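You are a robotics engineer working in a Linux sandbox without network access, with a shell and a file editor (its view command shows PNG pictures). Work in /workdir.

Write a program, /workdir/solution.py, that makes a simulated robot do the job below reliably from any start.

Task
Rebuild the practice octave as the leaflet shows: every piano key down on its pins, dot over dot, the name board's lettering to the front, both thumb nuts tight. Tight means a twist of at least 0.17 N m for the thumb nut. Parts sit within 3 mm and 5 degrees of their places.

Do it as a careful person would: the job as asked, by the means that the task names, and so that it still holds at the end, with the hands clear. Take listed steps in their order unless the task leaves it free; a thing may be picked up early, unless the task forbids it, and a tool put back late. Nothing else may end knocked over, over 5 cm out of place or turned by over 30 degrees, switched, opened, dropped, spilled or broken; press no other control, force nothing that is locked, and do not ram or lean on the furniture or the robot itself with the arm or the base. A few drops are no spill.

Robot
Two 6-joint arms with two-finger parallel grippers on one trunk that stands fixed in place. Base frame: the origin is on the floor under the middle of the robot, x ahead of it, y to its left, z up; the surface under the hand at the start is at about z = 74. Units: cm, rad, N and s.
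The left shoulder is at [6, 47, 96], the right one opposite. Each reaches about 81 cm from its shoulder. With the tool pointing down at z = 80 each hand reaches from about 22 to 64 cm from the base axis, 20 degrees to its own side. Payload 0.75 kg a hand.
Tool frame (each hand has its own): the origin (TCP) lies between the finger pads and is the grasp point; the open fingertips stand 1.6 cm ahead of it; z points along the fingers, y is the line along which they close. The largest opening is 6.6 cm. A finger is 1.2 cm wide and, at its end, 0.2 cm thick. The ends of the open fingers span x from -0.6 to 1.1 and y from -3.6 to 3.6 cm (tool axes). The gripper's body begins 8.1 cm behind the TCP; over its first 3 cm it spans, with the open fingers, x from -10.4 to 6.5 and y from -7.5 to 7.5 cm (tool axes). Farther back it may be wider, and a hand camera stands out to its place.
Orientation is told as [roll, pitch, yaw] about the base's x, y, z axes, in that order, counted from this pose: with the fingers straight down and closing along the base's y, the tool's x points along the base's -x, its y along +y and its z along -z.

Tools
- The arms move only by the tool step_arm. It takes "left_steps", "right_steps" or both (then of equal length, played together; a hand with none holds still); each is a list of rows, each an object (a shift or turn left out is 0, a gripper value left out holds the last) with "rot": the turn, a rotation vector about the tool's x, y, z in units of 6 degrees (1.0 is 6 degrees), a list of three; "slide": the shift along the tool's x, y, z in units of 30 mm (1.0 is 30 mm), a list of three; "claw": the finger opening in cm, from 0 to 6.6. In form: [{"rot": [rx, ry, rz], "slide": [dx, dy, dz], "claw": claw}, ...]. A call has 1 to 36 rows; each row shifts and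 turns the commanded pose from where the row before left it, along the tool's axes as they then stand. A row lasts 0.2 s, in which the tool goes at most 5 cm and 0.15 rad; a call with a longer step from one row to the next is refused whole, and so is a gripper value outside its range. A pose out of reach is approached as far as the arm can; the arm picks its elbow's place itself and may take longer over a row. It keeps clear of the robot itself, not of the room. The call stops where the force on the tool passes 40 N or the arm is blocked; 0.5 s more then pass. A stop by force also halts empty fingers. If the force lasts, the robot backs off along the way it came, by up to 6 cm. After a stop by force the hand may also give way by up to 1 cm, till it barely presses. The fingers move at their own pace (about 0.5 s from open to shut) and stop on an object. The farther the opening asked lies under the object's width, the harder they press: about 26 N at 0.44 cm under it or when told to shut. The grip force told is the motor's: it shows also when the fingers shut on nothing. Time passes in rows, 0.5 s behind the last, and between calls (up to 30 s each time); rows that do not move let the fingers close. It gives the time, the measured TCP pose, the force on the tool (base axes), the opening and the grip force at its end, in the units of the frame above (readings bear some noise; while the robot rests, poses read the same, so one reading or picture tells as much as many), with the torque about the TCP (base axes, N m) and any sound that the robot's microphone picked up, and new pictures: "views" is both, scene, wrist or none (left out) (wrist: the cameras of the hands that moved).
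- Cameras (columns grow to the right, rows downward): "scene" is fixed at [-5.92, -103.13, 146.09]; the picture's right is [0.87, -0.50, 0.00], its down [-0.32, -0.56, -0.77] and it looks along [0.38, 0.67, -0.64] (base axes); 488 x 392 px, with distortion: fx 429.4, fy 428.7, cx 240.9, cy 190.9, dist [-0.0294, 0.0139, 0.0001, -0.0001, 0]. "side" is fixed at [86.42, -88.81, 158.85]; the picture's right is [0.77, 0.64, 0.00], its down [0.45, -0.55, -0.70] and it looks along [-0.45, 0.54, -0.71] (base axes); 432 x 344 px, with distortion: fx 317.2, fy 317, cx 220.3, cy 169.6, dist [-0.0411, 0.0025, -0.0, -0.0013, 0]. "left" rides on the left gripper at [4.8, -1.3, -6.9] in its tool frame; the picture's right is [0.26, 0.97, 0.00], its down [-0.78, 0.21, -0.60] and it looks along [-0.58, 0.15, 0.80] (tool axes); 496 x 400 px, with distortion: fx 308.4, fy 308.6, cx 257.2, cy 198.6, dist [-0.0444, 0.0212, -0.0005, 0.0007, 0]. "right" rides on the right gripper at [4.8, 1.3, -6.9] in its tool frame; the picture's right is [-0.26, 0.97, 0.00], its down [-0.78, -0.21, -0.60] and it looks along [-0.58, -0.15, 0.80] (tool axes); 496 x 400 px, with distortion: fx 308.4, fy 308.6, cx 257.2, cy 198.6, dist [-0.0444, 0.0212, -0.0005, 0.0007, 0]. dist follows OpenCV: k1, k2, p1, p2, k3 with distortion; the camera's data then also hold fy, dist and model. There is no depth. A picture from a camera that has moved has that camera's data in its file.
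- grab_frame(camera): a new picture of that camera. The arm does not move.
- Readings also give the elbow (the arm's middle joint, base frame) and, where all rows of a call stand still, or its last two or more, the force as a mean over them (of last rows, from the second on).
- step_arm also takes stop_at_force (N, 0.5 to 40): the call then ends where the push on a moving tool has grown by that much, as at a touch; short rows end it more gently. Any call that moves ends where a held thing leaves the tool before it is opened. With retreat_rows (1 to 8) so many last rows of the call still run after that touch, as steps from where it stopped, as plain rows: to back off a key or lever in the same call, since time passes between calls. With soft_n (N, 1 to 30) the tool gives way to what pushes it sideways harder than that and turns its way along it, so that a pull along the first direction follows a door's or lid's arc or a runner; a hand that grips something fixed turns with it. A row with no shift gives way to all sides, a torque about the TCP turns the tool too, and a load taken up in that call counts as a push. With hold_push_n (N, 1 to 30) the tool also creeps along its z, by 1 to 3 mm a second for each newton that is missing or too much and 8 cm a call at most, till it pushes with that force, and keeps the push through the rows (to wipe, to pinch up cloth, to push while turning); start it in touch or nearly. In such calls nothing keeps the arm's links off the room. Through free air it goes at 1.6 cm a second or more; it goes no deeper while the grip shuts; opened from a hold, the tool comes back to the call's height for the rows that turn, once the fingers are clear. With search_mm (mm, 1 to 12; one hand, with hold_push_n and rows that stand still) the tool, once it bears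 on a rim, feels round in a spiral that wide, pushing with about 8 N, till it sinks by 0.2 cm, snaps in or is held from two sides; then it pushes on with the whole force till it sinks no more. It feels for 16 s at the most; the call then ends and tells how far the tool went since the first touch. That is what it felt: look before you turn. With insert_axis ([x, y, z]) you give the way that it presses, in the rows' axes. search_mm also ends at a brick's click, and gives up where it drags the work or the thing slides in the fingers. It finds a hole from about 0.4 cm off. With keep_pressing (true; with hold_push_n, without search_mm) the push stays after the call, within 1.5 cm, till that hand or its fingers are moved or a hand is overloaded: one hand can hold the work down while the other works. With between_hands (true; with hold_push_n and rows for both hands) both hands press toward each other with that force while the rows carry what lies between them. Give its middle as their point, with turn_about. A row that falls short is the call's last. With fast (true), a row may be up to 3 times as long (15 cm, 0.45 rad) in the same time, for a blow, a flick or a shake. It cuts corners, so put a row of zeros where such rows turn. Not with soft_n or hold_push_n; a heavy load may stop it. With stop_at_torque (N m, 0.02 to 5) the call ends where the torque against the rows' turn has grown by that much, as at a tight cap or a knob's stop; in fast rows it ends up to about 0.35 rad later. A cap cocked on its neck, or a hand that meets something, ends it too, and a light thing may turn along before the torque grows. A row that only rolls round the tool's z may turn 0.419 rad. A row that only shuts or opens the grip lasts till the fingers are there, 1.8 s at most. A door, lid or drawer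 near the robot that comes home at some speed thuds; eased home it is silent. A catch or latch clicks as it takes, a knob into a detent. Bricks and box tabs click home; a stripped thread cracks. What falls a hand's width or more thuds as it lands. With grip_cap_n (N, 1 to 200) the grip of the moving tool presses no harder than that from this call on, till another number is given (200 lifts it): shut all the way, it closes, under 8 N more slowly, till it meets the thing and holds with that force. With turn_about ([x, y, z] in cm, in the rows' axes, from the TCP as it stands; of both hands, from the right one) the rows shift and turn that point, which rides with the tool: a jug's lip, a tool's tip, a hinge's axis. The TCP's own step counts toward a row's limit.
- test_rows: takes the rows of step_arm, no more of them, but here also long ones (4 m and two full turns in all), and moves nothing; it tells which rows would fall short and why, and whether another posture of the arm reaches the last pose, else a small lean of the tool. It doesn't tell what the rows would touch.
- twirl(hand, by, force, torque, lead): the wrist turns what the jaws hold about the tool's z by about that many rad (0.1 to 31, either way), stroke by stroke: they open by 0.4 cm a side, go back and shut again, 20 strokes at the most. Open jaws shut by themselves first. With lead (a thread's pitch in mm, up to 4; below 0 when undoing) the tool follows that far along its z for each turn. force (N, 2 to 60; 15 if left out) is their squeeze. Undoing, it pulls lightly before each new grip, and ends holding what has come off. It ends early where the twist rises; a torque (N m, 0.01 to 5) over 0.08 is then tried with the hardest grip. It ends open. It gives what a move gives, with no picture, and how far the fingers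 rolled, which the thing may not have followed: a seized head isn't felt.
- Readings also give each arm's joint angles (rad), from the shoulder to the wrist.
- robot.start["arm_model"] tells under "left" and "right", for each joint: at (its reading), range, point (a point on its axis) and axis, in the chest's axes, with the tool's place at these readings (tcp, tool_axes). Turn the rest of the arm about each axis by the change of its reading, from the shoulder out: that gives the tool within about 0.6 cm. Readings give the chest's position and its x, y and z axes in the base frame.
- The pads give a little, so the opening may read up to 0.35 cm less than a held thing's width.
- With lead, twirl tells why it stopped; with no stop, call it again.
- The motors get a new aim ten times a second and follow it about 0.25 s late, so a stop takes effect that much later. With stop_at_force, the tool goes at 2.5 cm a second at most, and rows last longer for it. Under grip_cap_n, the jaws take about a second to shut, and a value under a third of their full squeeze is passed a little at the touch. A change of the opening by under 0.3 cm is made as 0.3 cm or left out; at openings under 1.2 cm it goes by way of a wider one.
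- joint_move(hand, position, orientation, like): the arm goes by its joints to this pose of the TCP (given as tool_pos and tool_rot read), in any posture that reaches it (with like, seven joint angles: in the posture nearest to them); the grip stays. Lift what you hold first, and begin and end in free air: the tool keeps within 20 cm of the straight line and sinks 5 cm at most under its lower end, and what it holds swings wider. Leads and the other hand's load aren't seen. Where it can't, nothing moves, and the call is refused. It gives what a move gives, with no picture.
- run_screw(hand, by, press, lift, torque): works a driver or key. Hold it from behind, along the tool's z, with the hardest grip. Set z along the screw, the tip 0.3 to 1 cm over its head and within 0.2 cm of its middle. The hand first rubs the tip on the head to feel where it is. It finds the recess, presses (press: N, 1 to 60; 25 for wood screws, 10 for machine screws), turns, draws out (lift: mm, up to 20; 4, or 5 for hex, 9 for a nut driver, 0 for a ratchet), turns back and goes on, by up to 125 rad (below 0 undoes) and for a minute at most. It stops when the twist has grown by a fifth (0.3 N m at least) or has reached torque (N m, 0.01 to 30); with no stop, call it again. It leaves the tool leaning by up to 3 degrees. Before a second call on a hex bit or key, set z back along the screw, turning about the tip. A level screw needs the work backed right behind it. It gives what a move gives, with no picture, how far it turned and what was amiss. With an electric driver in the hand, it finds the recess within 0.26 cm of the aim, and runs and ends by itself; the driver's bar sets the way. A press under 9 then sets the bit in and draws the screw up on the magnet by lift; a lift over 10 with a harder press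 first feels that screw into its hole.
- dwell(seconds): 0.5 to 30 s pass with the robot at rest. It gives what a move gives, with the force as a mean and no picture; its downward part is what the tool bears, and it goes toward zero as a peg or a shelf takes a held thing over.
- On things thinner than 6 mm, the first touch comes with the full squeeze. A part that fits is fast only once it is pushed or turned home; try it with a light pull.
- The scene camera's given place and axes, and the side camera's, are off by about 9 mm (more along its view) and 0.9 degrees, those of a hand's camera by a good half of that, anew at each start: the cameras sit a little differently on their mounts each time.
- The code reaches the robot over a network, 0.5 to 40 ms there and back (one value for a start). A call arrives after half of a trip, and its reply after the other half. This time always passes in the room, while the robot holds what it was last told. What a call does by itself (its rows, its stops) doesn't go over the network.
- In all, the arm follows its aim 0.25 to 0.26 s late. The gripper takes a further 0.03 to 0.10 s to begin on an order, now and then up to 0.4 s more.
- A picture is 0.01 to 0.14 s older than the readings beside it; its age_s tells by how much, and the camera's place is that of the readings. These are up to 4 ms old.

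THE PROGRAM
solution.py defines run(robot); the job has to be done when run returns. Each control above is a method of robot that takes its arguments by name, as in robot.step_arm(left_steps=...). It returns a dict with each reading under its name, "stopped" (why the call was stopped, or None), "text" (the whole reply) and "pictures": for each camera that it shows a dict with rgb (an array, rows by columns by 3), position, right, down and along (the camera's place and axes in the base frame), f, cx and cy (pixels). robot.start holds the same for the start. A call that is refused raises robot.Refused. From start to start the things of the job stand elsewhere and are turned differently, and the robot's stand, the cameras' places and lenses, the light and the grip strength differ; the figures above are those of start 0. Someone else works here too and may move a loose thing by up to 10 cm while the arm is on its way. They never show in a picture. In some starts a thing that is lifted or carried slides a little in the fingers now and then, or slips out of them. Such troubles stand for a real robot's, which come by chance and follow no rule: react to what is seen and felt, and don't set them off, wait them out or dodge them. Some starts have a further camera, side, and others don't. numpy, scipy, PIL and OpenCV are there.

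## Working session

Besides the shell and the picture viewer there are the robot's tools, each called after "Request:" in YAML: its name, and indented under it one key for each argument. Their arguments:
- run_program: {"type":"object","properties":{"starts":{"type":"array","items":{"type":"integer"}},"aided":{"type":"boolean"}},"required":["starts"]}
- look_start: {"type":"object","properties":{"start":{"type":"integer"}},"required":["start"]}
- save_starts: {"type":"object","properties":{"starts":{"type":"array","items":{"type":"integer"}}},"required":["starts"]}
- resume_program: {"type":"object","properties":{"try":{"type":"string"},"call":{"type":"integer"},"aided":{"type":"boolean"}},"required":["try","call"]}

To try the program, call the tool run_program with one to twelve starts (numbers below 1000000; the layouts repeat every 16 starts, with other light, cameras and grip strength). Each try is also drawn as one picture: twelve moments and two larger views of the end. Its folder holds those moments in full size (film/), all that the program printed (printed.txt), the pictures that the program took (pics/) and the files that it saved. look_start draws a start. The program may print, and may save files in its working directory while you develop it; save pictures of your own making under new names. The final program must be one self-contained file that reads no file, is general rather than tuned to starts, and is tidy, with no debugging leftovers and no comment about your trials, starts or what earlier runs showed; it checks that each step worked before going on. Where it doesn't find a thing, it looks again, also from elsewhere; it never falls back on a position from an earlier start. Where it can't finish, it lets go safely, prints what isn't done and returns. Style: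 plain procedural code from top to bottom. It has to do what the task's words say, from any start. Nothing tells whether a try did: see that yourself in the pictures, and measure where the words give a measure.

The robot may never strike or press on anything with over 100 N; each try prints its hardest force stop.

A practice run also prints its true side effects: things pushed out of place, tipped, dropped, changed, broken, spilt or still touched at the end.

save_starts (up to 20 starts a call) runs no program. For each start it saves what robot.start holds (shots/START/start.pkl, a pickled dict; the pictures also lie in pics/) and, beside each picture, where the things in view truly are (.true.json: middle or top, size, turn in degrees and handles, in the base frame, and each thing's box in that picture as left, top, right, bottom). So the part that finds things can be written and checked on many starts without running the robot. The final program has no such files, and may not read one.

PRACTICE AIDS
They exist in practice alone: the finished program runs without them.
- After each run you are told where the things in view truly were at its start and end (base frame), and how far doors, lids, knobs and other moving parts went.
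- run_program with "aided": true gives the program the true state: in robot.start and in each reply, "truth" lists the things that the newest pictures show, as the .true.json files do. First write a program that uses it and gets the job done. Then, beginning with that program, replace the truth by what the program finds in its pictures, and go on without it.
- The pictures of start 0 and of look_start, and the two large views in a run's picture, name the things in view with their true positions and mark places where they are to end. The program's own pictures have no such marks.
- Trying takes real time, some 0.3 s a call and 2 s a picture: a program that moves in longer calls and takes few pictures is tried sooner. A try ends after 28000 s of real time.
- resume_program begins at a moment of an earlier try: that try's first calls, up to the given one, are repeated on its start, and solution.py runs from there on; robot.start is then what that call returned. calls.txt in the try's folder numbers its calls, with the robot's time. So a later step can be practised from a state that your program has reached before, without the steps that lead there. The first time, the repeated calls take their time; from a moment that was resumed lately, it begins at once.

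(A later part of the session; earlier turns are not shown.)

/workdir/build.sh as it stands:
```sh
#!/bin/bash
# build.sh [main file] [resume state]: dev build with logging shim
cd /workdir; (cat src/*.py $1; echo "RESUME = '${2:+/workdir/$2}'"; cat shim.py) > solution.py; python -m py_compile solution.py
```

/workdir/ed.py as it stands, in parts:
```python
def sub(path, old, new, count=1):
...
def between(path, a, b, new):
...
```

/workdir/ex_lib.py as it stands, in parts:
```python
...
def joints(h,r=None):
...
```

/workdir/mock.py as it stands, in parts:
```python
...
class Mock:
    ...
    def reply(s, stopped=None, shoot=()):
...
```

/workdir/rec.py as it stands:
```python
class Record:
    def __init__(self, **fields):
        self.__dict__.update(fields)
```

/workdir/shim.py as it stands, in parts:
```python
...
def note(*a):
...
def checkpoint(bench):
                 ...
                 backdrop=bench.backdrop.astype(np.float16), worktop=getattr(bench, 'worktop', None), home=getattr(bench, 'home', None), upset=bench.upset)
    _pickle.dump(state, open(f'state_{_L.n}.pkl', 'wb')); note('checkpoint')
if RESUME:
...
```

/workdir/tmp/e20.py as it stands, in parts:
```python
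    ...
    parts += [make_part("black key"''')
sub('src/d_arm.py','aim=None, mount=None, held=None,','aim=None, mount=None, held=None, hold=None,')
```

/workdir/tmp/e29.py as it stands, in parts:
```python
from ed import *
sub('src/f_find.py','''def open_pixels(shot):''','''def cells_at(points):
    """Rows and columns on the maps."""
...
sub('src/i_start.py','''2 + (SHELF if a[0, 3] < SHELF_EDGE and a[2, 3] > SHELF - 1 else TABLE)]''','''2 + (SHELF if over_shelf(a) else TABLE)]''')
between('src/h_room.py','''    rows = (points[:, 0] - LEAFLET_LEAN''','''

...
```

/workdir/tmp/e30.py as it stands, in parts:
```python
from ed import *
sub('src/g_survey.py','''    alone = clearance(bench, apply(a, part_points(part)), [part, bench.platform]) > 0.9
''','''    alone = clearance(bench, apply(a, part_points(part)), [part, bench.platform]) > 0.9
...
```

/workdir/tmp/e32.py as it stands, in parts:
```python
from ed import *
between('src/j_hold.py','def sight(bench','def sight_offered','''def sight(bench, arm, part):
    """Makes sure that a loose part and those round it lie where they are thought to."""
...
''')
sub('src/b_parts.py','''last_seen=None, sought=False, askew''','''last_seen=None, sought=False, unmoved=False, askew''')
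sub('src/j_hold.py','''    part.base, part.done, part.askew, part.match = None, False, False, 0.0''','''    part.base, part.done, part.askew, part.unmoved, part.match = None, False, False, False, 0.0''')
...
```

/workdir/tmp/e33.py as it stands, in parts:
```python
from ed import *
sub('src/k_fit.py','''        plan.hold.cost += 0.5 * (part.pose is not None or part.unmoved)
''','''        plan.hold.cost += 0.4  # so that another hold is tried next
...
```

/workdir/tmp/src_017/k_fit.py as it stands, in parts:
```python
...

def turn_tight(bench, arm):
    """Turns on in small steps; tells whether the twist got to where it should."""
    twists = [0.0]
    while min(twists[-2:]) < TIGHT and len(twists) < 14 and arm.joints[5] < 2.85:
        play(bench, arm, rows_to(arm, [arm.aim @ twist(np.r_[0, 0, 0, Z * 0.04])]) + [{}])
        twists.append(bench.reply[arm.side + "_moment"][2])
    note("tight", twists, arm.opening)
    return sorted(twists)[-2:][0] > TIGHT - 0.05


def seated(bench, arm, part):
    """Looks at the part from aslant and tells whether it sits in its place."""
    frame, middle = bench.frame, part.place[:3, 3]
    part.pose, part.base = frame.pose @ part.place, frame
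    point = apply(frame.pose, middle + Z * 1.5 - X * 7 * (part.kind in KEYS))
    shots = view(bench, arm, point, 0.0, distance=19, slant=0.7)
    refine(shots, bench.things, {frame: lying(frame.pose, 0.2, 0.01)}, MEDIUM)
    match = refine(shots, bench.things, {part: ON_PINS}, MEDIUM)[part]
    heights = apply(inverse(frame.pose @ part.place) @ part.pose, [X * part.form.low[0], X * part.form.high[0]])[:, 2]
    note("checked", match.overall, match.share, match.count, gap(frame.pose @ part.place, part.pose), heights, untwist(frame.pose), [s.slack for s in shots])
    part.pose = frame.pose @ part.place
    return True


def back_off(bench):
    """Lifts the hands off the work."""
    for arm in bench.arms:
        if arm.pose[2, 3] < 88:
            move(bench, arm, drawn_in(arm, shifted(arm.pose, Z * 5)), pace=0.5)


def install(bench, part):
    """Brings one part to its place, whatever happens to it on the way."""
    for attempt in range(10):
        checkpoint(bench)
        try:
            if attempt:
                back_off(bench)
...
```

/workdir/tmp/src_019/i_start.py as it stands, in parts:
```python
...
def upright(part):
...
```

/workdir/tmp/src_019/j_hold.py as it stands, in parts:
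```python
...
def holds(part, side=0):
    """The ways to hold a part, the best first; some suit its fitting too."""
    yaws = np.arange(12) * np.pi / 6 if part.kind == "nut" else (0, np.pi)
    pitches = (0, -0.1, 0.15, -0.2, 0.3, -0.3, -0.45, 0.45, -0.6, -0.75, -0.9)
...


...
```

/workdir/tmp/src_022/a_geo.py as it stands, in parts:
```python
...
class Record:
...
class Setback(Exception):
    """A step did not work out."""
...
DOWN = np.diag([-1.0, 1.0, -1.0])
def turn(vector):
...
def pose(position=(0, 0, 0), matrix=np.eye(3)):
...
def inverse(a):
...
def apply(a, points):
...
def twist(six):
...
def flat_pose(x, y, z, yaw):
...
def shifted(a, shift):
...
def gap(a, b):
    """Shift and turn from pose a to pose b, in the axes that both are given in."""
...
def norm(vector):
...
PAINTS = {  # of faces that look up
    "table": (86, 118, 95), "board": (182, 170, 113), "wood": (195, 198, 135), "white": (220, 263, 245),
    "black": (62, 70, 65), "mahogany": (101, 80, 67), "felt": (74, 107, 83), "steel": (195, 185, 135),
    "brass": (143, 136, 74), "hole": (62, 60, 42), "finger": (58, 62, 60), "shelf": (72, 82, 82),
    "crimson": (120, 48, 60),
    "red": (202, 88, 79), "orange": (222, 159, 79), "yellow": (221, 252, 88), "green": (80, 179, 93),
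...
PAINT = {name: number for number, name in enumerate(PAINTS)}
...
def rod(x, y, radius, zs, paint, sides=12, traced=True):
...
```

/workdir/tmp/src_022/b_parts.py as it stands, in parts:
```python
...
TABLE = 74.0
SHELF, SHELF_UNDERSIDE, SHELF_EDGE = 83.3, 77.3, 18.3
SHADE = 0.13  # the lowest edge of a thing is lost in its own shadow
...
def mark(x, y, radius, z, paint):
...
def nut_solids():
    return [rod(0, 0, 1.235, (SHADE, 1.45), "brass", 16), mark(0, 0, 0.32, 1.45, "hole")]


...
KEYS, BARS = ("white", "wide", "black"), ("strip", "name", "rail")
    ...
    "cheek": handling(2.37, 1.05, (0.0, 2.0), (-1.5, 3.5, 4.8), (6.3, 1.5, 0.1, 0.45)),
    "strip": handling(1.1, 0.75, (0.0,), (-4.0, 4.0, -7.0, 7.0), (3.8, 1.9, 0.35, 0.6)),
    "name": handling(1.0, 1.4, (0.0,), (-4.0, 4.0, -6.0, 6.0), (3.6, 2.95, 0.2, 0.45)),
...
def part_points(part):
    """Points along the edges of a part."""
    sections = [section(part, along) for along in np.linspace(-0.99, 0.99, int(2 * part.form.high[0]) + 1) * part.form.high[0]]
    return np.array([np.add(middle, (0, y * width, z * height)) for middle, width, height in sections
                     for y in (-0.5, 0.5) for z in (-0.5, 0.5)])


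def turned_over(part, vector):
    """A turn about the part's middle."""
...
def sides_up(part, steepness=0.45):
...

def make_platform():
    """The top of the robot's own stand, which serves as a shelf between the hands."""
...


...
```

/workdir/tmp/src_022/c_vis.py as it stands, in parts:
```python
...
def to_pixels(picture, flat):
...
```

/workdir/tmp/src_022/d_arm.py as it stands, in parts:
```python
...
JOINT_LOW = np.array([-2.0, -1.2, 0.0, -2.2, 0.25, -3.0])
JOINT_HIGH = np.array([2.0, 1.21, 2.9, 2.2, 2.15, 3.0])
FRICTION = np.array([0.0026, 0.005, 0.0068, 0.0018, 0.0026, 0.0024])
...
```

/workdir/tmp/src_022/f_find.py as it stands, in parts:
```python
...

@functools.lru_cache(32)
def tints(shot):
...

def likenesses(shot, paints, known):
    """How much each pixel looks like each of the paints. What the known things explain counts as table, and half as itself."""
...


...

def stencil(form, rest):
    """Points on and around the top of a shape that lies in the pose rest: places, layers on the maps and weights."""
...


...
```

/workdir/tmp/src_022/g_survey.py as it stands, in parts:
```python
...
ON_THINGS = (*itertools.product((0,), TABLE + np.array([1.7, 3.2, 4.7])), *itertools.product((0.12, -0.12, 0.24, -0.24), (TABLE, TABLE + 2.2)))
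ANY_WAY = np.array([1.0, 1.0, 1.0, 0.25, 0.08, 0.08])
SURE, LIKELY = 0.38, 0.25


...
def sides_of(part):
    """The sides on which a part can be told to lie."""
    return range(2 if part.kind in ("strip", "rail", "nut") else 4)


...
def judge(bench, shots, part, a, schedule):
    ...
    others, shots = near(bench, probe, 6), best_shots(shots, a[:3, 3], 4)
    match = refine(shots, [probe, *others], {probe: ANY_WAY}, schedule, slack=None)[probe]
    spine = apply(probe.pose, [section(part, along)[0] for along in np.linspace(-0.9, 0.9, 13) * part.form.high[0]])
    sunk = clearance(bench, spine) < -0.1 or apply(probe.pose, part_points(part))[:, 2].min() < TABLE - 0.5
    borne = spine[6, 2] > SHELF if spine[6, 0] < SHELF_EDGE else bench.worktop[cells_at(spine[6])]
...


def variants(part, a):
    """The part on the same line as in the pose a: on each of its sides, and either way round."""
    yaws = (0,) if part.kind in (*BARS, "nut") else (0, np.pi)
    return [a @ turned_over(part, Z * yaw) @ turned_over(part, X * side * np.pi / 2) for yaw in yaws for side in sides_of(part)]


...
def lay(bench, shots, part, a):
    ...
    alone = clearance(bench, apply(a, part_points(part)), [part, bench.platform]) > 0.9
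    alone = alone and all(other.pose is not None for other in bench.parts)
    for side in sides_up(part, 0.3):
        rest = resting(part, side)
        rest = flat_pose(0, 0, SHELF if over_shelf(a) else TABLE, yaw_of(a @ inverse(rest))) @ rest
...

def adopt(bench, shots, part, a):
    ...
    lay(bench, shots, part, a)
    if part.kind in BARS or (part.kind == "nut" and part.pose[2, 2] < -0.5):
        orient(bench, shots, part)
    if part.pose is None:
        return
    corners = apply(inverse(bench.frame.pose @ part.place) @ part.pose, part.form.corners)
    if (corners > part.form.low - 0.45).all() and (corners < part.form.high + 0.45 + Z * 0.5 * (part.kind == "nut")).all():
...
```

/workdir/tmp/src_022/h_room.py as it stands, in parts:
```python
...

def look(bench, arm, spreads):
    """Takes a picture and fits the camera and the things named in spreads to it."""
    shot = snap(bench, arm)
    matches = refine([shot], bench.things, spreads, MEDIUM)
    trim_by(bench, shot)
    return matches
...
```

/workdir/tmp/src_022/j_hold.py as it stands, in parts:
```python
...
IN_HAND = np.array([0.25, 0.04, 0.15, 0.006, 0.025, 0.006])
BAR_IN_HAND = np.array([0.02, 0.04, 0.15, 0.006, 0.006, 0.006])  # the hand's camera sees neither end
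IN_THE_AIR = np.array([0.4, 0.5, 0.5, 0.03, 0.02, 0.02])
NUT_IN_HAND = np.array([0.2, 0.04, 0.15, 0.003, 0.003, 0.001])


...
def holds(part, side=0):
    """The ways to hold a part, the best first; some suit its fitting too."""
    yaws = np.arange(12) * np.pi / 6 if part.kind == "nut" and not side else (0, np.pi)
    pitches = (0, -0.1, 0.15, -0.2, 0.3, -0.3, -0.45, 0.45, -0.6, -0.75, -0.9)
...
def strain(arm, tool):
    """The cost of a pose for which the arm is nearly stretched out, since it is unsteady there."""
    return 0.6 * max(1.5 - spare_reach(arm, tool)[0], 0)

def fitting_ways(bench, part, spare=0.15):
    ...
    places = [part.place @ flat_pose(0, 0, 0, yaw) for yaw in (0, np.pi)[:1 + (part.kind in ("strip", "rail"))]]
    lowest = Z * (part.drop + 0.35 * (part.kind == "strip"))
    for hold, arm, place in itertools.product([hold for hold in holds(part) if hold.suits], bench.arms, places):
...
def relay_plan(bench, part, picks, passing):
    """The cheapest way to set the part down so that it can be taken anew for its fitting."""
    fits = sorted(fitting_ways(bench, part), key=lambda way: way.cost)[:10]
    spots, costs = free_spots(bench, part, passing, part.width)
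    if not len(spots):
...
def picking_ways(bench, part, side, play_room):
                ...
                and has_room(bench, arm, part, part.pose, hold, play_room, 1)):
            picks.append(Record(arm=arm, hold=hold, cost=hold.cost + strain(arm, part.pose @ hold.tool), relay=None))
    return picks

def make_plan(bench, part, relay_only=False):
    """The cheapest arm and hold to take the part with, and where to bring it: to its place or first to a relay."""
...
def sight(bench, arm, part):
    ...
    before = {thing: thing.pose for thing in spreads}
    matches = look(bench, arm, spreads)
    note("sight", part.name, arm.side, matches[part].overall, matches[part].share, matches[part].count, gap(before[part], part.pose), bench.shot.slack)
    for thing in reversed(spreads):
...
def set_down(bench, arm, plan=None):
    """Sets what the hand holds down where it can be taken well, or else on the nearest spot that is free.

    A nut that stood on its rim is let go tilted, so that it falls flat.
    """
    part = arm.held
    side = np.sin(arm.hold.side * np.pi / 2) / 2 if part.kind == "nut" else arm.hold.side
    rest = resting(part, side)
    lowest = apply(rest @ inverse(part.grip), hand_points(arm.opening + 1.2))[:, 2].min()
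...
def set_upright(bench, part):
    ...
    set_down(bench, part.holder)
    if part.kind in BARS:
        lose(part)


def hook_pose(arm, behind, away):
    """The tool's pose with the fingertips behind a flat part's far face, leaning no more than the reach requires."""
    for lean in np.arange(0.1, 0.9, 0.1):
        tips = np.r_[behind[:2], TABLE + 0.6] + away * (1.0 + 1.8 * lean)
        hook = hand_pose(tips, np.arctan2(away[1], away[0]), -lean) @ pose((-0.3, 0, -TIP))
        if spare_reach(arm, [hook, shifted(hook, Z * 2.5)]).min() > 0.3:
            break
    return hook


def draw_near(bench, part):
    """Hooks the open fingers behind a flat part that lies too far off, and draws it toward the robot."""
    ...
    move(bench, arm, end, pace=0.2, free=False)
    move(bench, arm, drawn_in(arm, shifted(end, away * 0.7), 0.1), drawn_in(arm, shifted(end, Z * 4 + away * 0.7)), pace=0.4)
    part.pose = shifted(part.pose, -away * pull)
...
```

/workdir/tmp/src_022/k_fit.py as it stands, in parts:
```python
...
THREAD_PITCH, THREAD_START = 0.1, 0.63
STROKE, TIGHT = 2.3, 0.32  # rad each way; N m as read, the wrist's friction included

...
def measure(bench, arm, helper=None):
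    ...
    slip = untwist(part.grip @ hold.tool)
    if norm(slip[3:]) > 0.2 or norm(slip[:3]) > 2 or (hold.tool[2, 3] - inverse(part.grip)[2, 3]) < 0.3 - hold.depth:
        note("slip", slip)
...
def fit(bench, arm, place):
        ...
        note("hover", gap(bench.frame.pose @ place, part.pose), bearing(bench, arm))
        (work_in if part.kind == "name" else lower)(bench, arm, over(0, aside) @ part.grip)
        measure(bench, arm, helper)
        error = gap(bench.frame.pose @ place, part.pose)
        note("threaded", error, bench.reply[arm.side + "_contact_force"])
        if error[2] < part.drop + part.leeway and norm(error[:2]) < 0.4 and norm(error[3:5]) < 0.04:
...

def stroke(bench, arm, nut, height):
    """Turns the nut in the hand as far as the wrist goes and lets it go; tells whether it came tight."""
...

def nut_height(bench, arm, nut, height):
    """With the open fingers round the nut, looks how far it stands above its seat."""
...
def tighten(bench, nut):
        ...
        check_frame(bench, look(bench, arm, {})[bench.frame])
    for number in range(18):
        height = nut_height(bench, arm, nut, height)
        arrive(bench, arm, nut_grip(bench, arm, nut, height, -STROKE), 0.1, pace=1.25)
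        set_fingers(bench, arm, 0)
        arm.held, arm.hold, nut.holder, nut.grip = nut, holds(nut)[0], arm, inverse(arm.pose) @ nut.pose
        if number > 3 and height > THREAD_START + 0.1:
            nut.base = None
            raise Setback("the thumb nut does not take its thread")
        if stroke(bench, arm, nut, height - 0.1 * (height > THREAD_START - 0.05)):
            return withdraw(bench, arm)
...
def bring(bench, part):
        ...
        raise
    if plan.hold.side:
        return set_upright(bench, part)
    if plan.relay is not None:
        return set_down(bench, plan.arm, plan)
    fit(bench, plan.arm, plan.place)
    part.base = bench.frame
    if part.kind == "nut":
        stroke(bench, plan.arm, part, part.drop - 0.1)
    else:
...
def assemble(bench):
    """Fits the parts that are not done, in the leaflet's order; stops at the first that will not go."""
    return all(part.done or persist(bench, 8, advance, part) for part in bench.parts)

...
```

View /workdir/tmp/a.png

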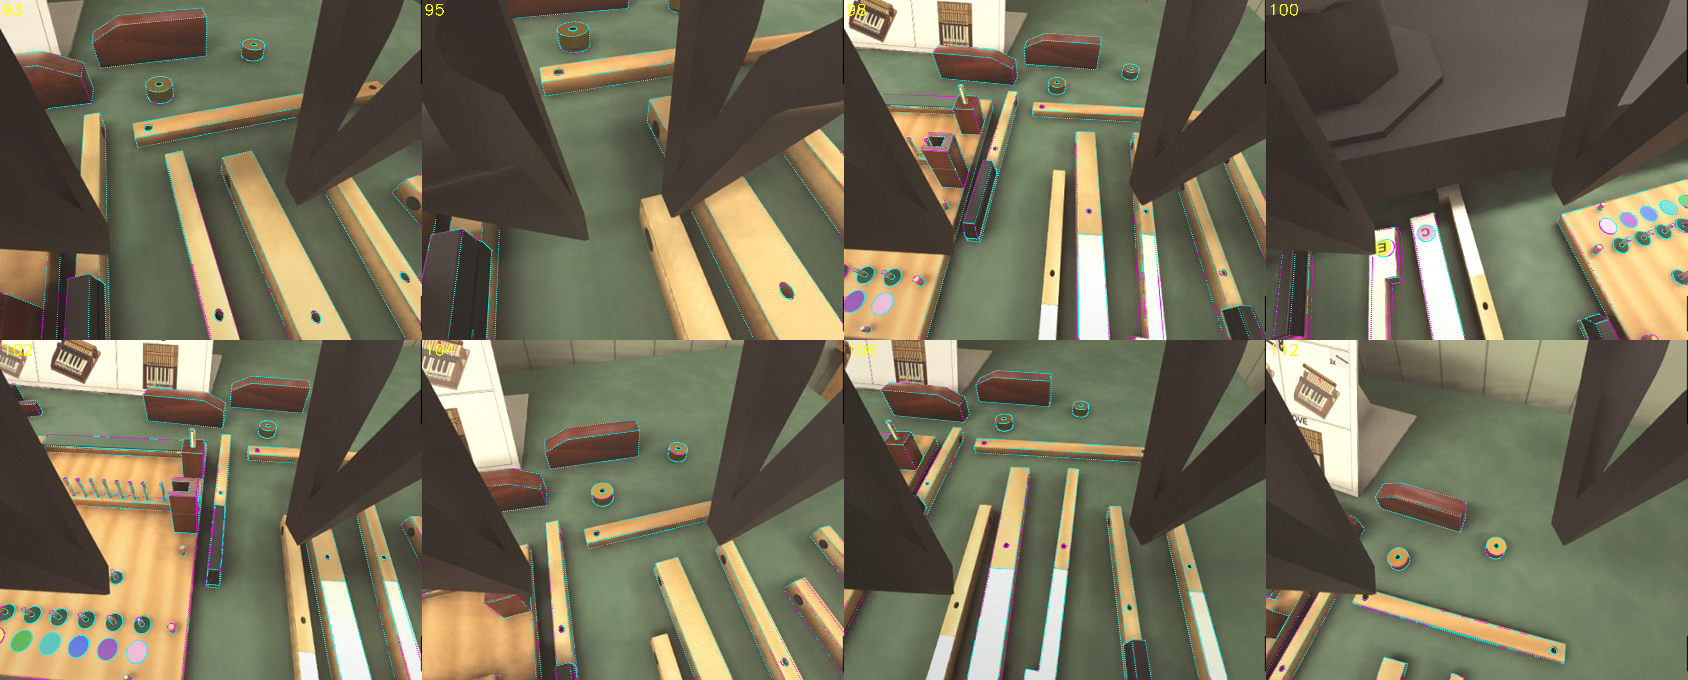

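```bash
cd /workdir && cat > tmp/e34.py <<'E'
from ed import *
P='src/b_parts.py'
sub(P,'''    return [rod(0, 0, 1.235, (SHADE, 1.45), "brass", 16), mark(0, 0, 0.32, 1.45, "hole")]''',
'''    return [rod(0, 0, 1.235, (0.47, 1.45), "brass", 16), rod(0, 0, 0.68, (0, 0.47), "brass", 16),
            mark(0, 0, 0.32, 1.45, "hole"), mark(0, 0, 0.32, 0.015, "hole")]''')
sub(P,'(3.8, 1.9, 0.35, 0.6)','(3.8, 1.9, 0.2, 0.38)')
sub(P,'''    """Points along the edges of a part."""
''','''    """Points along the edges of a part."""
    if part.kind == "nut":
        return np.vstack(part.form.corners[:2, ::2]) * [0.99, 0.99, 1]
''')
sub(P,'''def make_platform():''','''def nut_lie(a):
    """The pose of a nut spun about its axis till its x axis is level, and by how many quarters it is turned over about that."""
    tilt = np.arccos(np.clip(a[2, 2], -1, 1))
    return pose(a[:3, 3], turn(Z * np.arctan2(-a[0, 2], a[1, 2])) @ turn(-X * tilt)), tilt / (np.pi / 2)


def make_platform():''')

sub('src/d_arm.py','JOINT_HIGH = np.array([2.0, 1.21,','JOINT_HIGH = np.array([2.0, 1.185,')

P='src/f_find.py'
sub(P,'@functools.lru_cache(32)','@functools.lru_cache(20)')
between(P,'def likenesses(','def stencil(','''def likenesses(shot, paints, expected):
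    """How much each pixel looks like each of the paints. What shows its expected paint counts as table, and half as itself."""
    tint = tints(shot)
    alike = {paint: np.minimum(likeness(tint, paint), np.where(expected == PAINT[paint], np.float32(0.5), 1)) for paint in paints}
    alike["table"] = sum(likeness(tint, list(PAINTS)[number]) * (expected == number) for number in np.unique(expected))
    return alike


def make_maps(shots, layers, known=()):
    """For each (height, paint): how much each cell at that height looks like the paint.

    A cell counts as table if any shot shows the table through it; of what the shelf hides, nothing is known.
    """
    total, weight = (np.full((len(layers), len(MAP_XS), len(MAP_YS)), prior, np.float32) for prior in (0.004, 0.01))
    for shot in shots:
        expected, clear, camera = expected_paints(shot, known), open_pixels(shot), camera_pose(shot)
        alike, past_shelf = likenesses(shot, {paint for height, paint in layers}, expected), clear * (expected != PAINT["shelf"])
        near = tuple(slice(*np.searchsorted(axis, (middle - 45, middle + 45))) for axis, middle in zip((MAP_XS, MAP_YS), camera[:2, 3]))
        xs, ys = np.meshgrid(MAP_XS[near[0]], MAP_YS[near[1]], indexing="ij")
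        for level in {height for height, paint in layers}:
            points = apply(inverse(camera), np.dstack([xs, ys, np.full(xs.shape, level)]))
            pixels = to_pixels(shot.picture, points[..., :2] / np.maximum(points[..., 2:], 0.1))
            seen, shown = (cv2.remap(mask, *pixels, cv2.INTER_NEAREST) for mask in (clear, past_shelf if level < SHELF else clear))
            steep = shown * ((camera[2, 3] - level) / np.linalg.norm(points, axis=2)) ** 4
            for n, (height, paint) in enumerate(layers):
                if height == level:
                    value = cv2.remap(alike[paint], *pixels, cv2.INTER_LINEAR)
                    if paint == "table":
                        total[n][near] = np.maximum(total[n][near], value * seen)
                        weight[n][near] = np.maximum(weight[n][near], seen)
                    else:
                        total[n][near] += value * steep
                        weight[n][near] += steep
    return np.divide(total, weight, out=total)


''')

P='src/g_survey.py'
sub(P,'''    """The sides on which a part can be told to lie."""
    return range(2 if part.kind in ("strip", "rail", "nut") else 4)''','''    """The sides on which a part can be told to lie; a nut also rests aslant, on its neck and its rim."""
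    return {"strip": (0, 1), "rail": (0, 1), "nut": (0, 0.45, 1, 2)}.get(part.kind, range(4))''')
sub(P,'''    match = refine(shots, [probe, *others], {probe: ANY_WAY}, schedule, slack=None)[probe]''',
'''    match = refine(shots, [probe, *others], {probe: NUT_ANY_WAY if part.kind == "nut" else ANY_WAY}, schedule, slack=None)[probe]''')
sub(P,'''ANY_WAY = np.array([1.0, 1.0, 1.0, 0.25, 0.08, 0.08])
''','''ANY_WAY = np.array([1.0, 1.0, 1.0, 0.25, 0.08, 0.08])
NUT_ANY_WAY = np.array([1.0, 1.0, 1.0, 0.25, 0.25, 1e-3])
''')
sub(P,'clearance(bench, spine) < -0.1 or','clearance(bench, spine) < -0.3 or')
sub(P,'''    yaws = (0,) if part.kind in (*BARS, "nut") else (0, np.pi)''','''    yaws = (0,) if part.kind in BARS else (0, np.pi)''')
sub(P,'''    alone = alone and all(other.pose is not None for other in bench.parts)
    for side in sides_up(part, 0.3):
''','''    alone, sides = alone and all(other.pose is not None for other in bench.parts), sides_up(part, 0.3)
    if part.kind == "nut":
        a, lie = nut_lie(a)
        sides = [min(sides_of(part), key=lambda side: abs(side - lie))]
    for side in sides:
''')
sub(P,'''    if part.kind in BARS or (part.kind == "nut" and part.pose[2, 2] < -0.5):
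        orient(bench, shots, part)
    if part.pose is None:
        return
''','''    if part.kind in BARS:
        orient(bench, shots, part)
    if part.pose is None or part.pose[2, 2] < 0.95:
        return
''')

P='src/h_room.py'
sub(P,'''def look(bench, arm, spreads):''','''def look(bench, arm, spreads, slack=CAMERA_SPREAD):''')
sub(P,'''    matches = refine([shot], bench.things, spreads, MEDIUM)
    trim_by''','''    matches = refine([shot], bench.things, spreads, MEDIUM, slack=slack)
    trim_by''')

P='src/j_hold.py'
sub(P,'''BAR_IN_HAND = np.array([0.02, 0.04, 0.15, 0.006, 0.006, 0.006])  # the hand's camera sees neither end''',
'''BAR_IN_HAND = np.array([0.02, 0.04, 0.04, 0.006, 0.006, 0.006])  # the hand's camera sees little but its long edges''')
sub(P,'''NUT_IN_HAND = np.array([0.2, 0.04, 0.15, 0.003, 0.003, 0.001])
''','''NUT_IN_HAND = np.array([0.12, 0.12, 0.15, 0.003, 0.003, 0.001])
NUT_LEAN = 0.66  # as far as a hand can lean either way over the table
''')
sub(P,'''if part.kind == "nut" and not side else (0, np.pi)''','''if part.kind == "nut" else (0, np.pi)''')
sub(P,'''    return 0.6 * max(1.5 - spare_reach(arm, tool)[0], 0)''','''    return 0.9 * max(2.2 - spare_reach(arm, tool)[0], 0)''')
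sub(P,'''    lowest = Z * (part.drop + 0.35 * (part.kind == "strip"))''','''    lowest = Z * (part.drop + 0.5 * (part.kind == "strip"))''')
sub(P,'''cost=hold.cost + strain(arm, part.pose @ hold.tool), relay=None))''','''cost=hold.cost + strain(arm, part.pose @ hold.tool), place=None, relay=None))''')
sub(P,'''def make_plan(bench, part, relay_only=False):''','''def turning_hold(nut, lie, lean, yaw):
    """A hold across the disc of a fallen nut. The hand leans toward the nut's top, and will lean back to set it down."""
    middle = pose(Z * (0.96 if lie < 1.5 else 0.7), turn(X * (lie * np.pi / 2 - lean)) @ turn(Z * yaw))
    return Record(tool=middle @ pose(matrix=DOWN) @ pose((-0.3, 0, 0.4 - TIP)), side=max(lie - (lean + NUT_LEAN) / (np.pi / 2), 0),
                  middle=middle, width=nut.width, depth=1.5, pitch=lean, roll=0, cost=0)


def turning_plan(bench, nut):
    """The arm and hold with which a fallen nut can be turned farthest toward upright."""
    level, lie = nut_lie(nut.pose)
    spins, plans = np.arange(12 if lie > 1.85 else 1) * np.pi / 6, []
    for arm, spin, lean, yaw in itertools.product(bench.arms, spins, (NUT_LEAN, 0.55, 0.4, 0.2, 0, -0.3), (np.pi / 2, -np.pi / 2)):
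        a, hold = level @ flat_pose(0, 0, 0, spin), turning_hold(nut, lie, lean, yaw)
        if has_room(bench, arm, nut, a, hold, 0.9, 1):
            cost = 5 * hold.side + abs(lean) + 3 * np.exp(-spare_reach(arm, a @ hold.tool)[0] / 4)
            plans.append(Record(arm=arm, hold=hold, cost=cost, place=None, relay=None, pose=a))
    plan = min(plans, key=lambda plan: plan.cost, default=None)
    nut.pose = plan.pose if plan else nut.pose
    return plan


def make_plan(bench, part, relay_only=False):''')
sub(P,'''    fits = sorted(fitting_ways(bench, part), key=lambda way: way.cost)
    if not fits:''','''    if part.kind == "nut" and part.pose[2, 2] < 0.95:
        return turning_plan(bench, part)
    fits = sorted(fitting_ways(bench, part), key=lambda way: way.cost)
    if not fits:''')
sub(P,'''    matches = look(bench, arm, spreads)
''','''    matches = look(bench, arm, spreads, CAMERA_SPREAD * (0.4 if part.kind in BARS else 1))
''')
sub(P,'''    """Sets what the hand holds down where it can be taken well, or else on the nearest spot that is free.

    A nut that stood on its rim is let go tilted, so that it falls flat.
    """
    part = arm.held
    side = np.sin(arm.hold.side * np.pi / 2) / 2 if part.kind == "nut" else arm.hold.side
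''','''    """Sets what the hand holds down where it can be taken well, or else on the nearest spot that is free."""
    part, side = arm.held, arm.hold.side
''')
between(P,'def hook_pose(','def draw_near(','''def hook_pose(arm, behind, away):
    """The tool's pose with the fingertips behind a flat part's far face, leaning no more than the reach requires."""
    hooks = [hand_pose(np.r_[behind[:2], TABLE + 0.6] + away * (1.0 + 1.8 * lean), np.arctan2(away[1], away[0]), -lean)
             @ pose((-0.3, 0, -TIP)) for lean in np.arange(0.1, 0.85, 0.1)]
    return max(hooks, key=lambda hook: min(spare_reach(arm, [hook, shifted(hook, Z * 2.5)]).min(), 2))


''')
sub(P,'''drawn_in(arm, shifted(end, Z * 4 + away * 0.7)), pace=0.4)''','''drawn_in(arm, shifted(end, Z * 4 + away * 0.7), 1.5), pace=0.4)''')

P='src/k_fit.py'
sub(P,'STROKE, TIGHT = 2.3, 0.32 ','STROKE, TIGHT = 2.3, 0.29 ')
sub(P,'''    if norm(slip[3:]) > 0.2 or norm(slip[:3]) > 2 or (hold.tool[2, 3] - inverse(part.grip)[2, 3]) < 0.3 - hold.depth:''','''    if norm(slip[3:]) > 0.2 or norm(slip[:3]) > 2:''')
sub(P,'''(bench, arm, over(0, aside) @ part.grip)
        measure(bench, arm, helper)
''','''(bench, arm, over(0, aside) @ part.grip)
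        if part.kind != "strip":  # there the fingers press keys down, which would mislead the cameras
            measure(bench, arm, helper)
''')
between(P,'def stroke(','def nut_height(','''def turn_tight(bench, arm):
    """Turns a nut that has met its seat on in small steps while the pads stay on it; tells whether the twist got large enough."""
    twists = [0]
    while len(twists) < 9 and arm.opening > arm.held.width - 0.4 and arm.joints[5] < 2.85:
        play(bench, arm, rows_to(arm, [arm.aim @ twist(np.r_[0, 0, 0, Z * 0.04])]) + [{}])
        twists.append(bench.reply[arm.side + "_moment"][2])
        note("tight", twists[-1], arm.opening)
        if np.mean(sorted(twists)[-2:]) >= TIGHT:
            return True
    return False


def stroke(bench, arm, nut, height):
    """Turns the nut in the hand as far as the wrist goes and lets it go; tells whether it came tight.

    A nut that may not have taken its thread yet is pressed on the stud, and let go only when it is down on it.
    """
    def off_thread():
        return loose and gap(bench.frame.pose @ nut.place, nut.pose)[2] > THREAD_START + 0.12

    loose = height > THREAD_START - 0.08
    end = nut_grip(bench, arm, nut, height - (0.4 if loose else THREAD_PITCH * STROKE / np.pi), STROKE)
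    ended = move(bench, arm, end, pace=0.5 if height < 0.15 else 1.25, free=False, stop_at_torque=0.12)
    note("turned", arm.joints[5], gap(bench.frame.pose @ nut.place, nut.pose)[:3], bench.reply[arm.side + "_contact_force"], bench.reply[arm.side + "_moment"])
    for deeper in (0.1, 0.3):
        if off_thread():
            move(bench, arm, shifted(end, -Z * deeper), pace=0.12, free=False)
            note("pressed", gap(bench.frame.pose @ nut.place, nut.pose)[:3])
    if off_thread():
        nut.base = None
        raise Setback("the thumb nut does not go down on its stud")
    tight = not ended and height < 0.22 and turn_tight(bench, arm)
    let_go(bench, arm, 1.4)
    return tight


''')
sub(P,'''        height = nut_height(bench, arm, nut, height)
''','''        height = nut_height(bench, arm, nut, height)
        if height < -0.25:
            nut.pose, nut.base = bench.frame.pose @ nut.place @ turned_over(nut, X * np.pi), None
            raise Setback("the thumb nut sits upside down on its stud")
''')
sub(P,'''        if number > 3 and height > THREAD_START + 0.1:
            nut.base = None
            raise Setback("the thumb nut does not take its thread")
        if stroke(bench, arm, nut, height - 0.1 * (height > THREAD_START - 0.05)):''','''        if stroke(bench, arm, nut, height):''')
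sub(P,'    for number in range(18):\n','    for _ in range(18):\n')
sub(P,'''    if plan.hold.side:
        return set_upright(bench, part)
    if plan.relay is not None:
        return set_down(bench, plan.arm, plan)
''','''    if plan.relay is not None:
        return set_down(bench, plan.arm, plan)
    if plan.place is None:
        return set_upright(bench, part)
''')
sub(P,'stroke(bench, plan.arm, part, part.drop - 0.1)','stroke(bench, plan.arm, part, THREAD_START)')
sub(P,'persist(bench, 8, advance, part)','persist(bench, 12, advance, part)')
sub('shim.py',"note('checkpoint')","note('checkpoint', __import__('resource').getrusage(0).ru_maxrss // 1024, 'MB')")
E
python - < tmp/e34.py && grep -n "clear_way" -A12 src/j_hold.py | head -20; cat tmp/t6.py
```

```text
439:def clear_way(bench, shift):
440-    """Lays the parts elsewhere that the frame would run into."""
441-    before = bench.frame.pose
442-    for part in in_the_way(bench, shift):
443-        place_frame(bench, shifted(before, shift))
444-        plan = make_plan(bench, part, True)
445-        place_frame(bench, before)
446-        if plan:
447-            take(bench, plan.arm, part, plan.hold)
448-            set_down(bench, plan.arm, plan)
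449-
450-
451-def shift_frame(bench, shift):
from st import *
import dev, lg, re
for start in (50,53,56,59):
    txt=open(lg.rundir(21,start)+'/notes.txt').read().split('\n')
    cps=sorted(int(re.search(r'state_(\d+)',f).group(1)) for f in glob.glob(lg.rundir(21,start)+'/state_*'))
    for l in txt:
        m=re.match(r'\[(\d+) t=\d+\] sought (.*) True ([\d.]+) \[(.*)\]',l)
        if not m: continue
        n=int(m.group(1)); c=max(k for k in cps if k<n); b=load_state(21,start,c)
        if start==56 and 62<n<210: continue
        old=twist(np.array(m.group(4).split(),float))
        ps=[q for q in b.parts if q.name==m.group(2)]
        p=([q for q in ps if q.pose is None] or ps)[0]; p.holder=None
        for a in b.arms: a.held=None
        if p.pose is not None: p.last_seen=old
        S=load_shots(b,21,start,n-9,n); p.pose=None; take_stock(b,S); t=time.time()
        sc,a=best_pose(b,S,p,patch_round(p.last_seen,18)); adopt(b,S,p,a)
        print(start,n,p.name,m.group(3),old[:3,3].round(1),'->',round(sc,2),None if p.pose is None else (p.pose[:3,3].round(1),p.pose[2,:3].round(2),p.askew),round(time.time()-t),flush=True)
```

```bash
cd /workdir && ./build.sh main.py && python chk.py solution.py | grep -v _L; wc -l src/*.py
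```

```text
unused ['_os', '_refine']
   131 src/a_geo.py
    19 src/b_fing.py
   188 src/b_parts.py
   146 src/c_vis.py
   191 src/d_arm.py
   139 src/e_fit.py
   151 src/f_find.py
   311 src/g_survey.py
   179 src/h_room.py
   169 src/i_start.py
   477 src/j_hold.py
   355 src/k_fit.py
  2456 total
```

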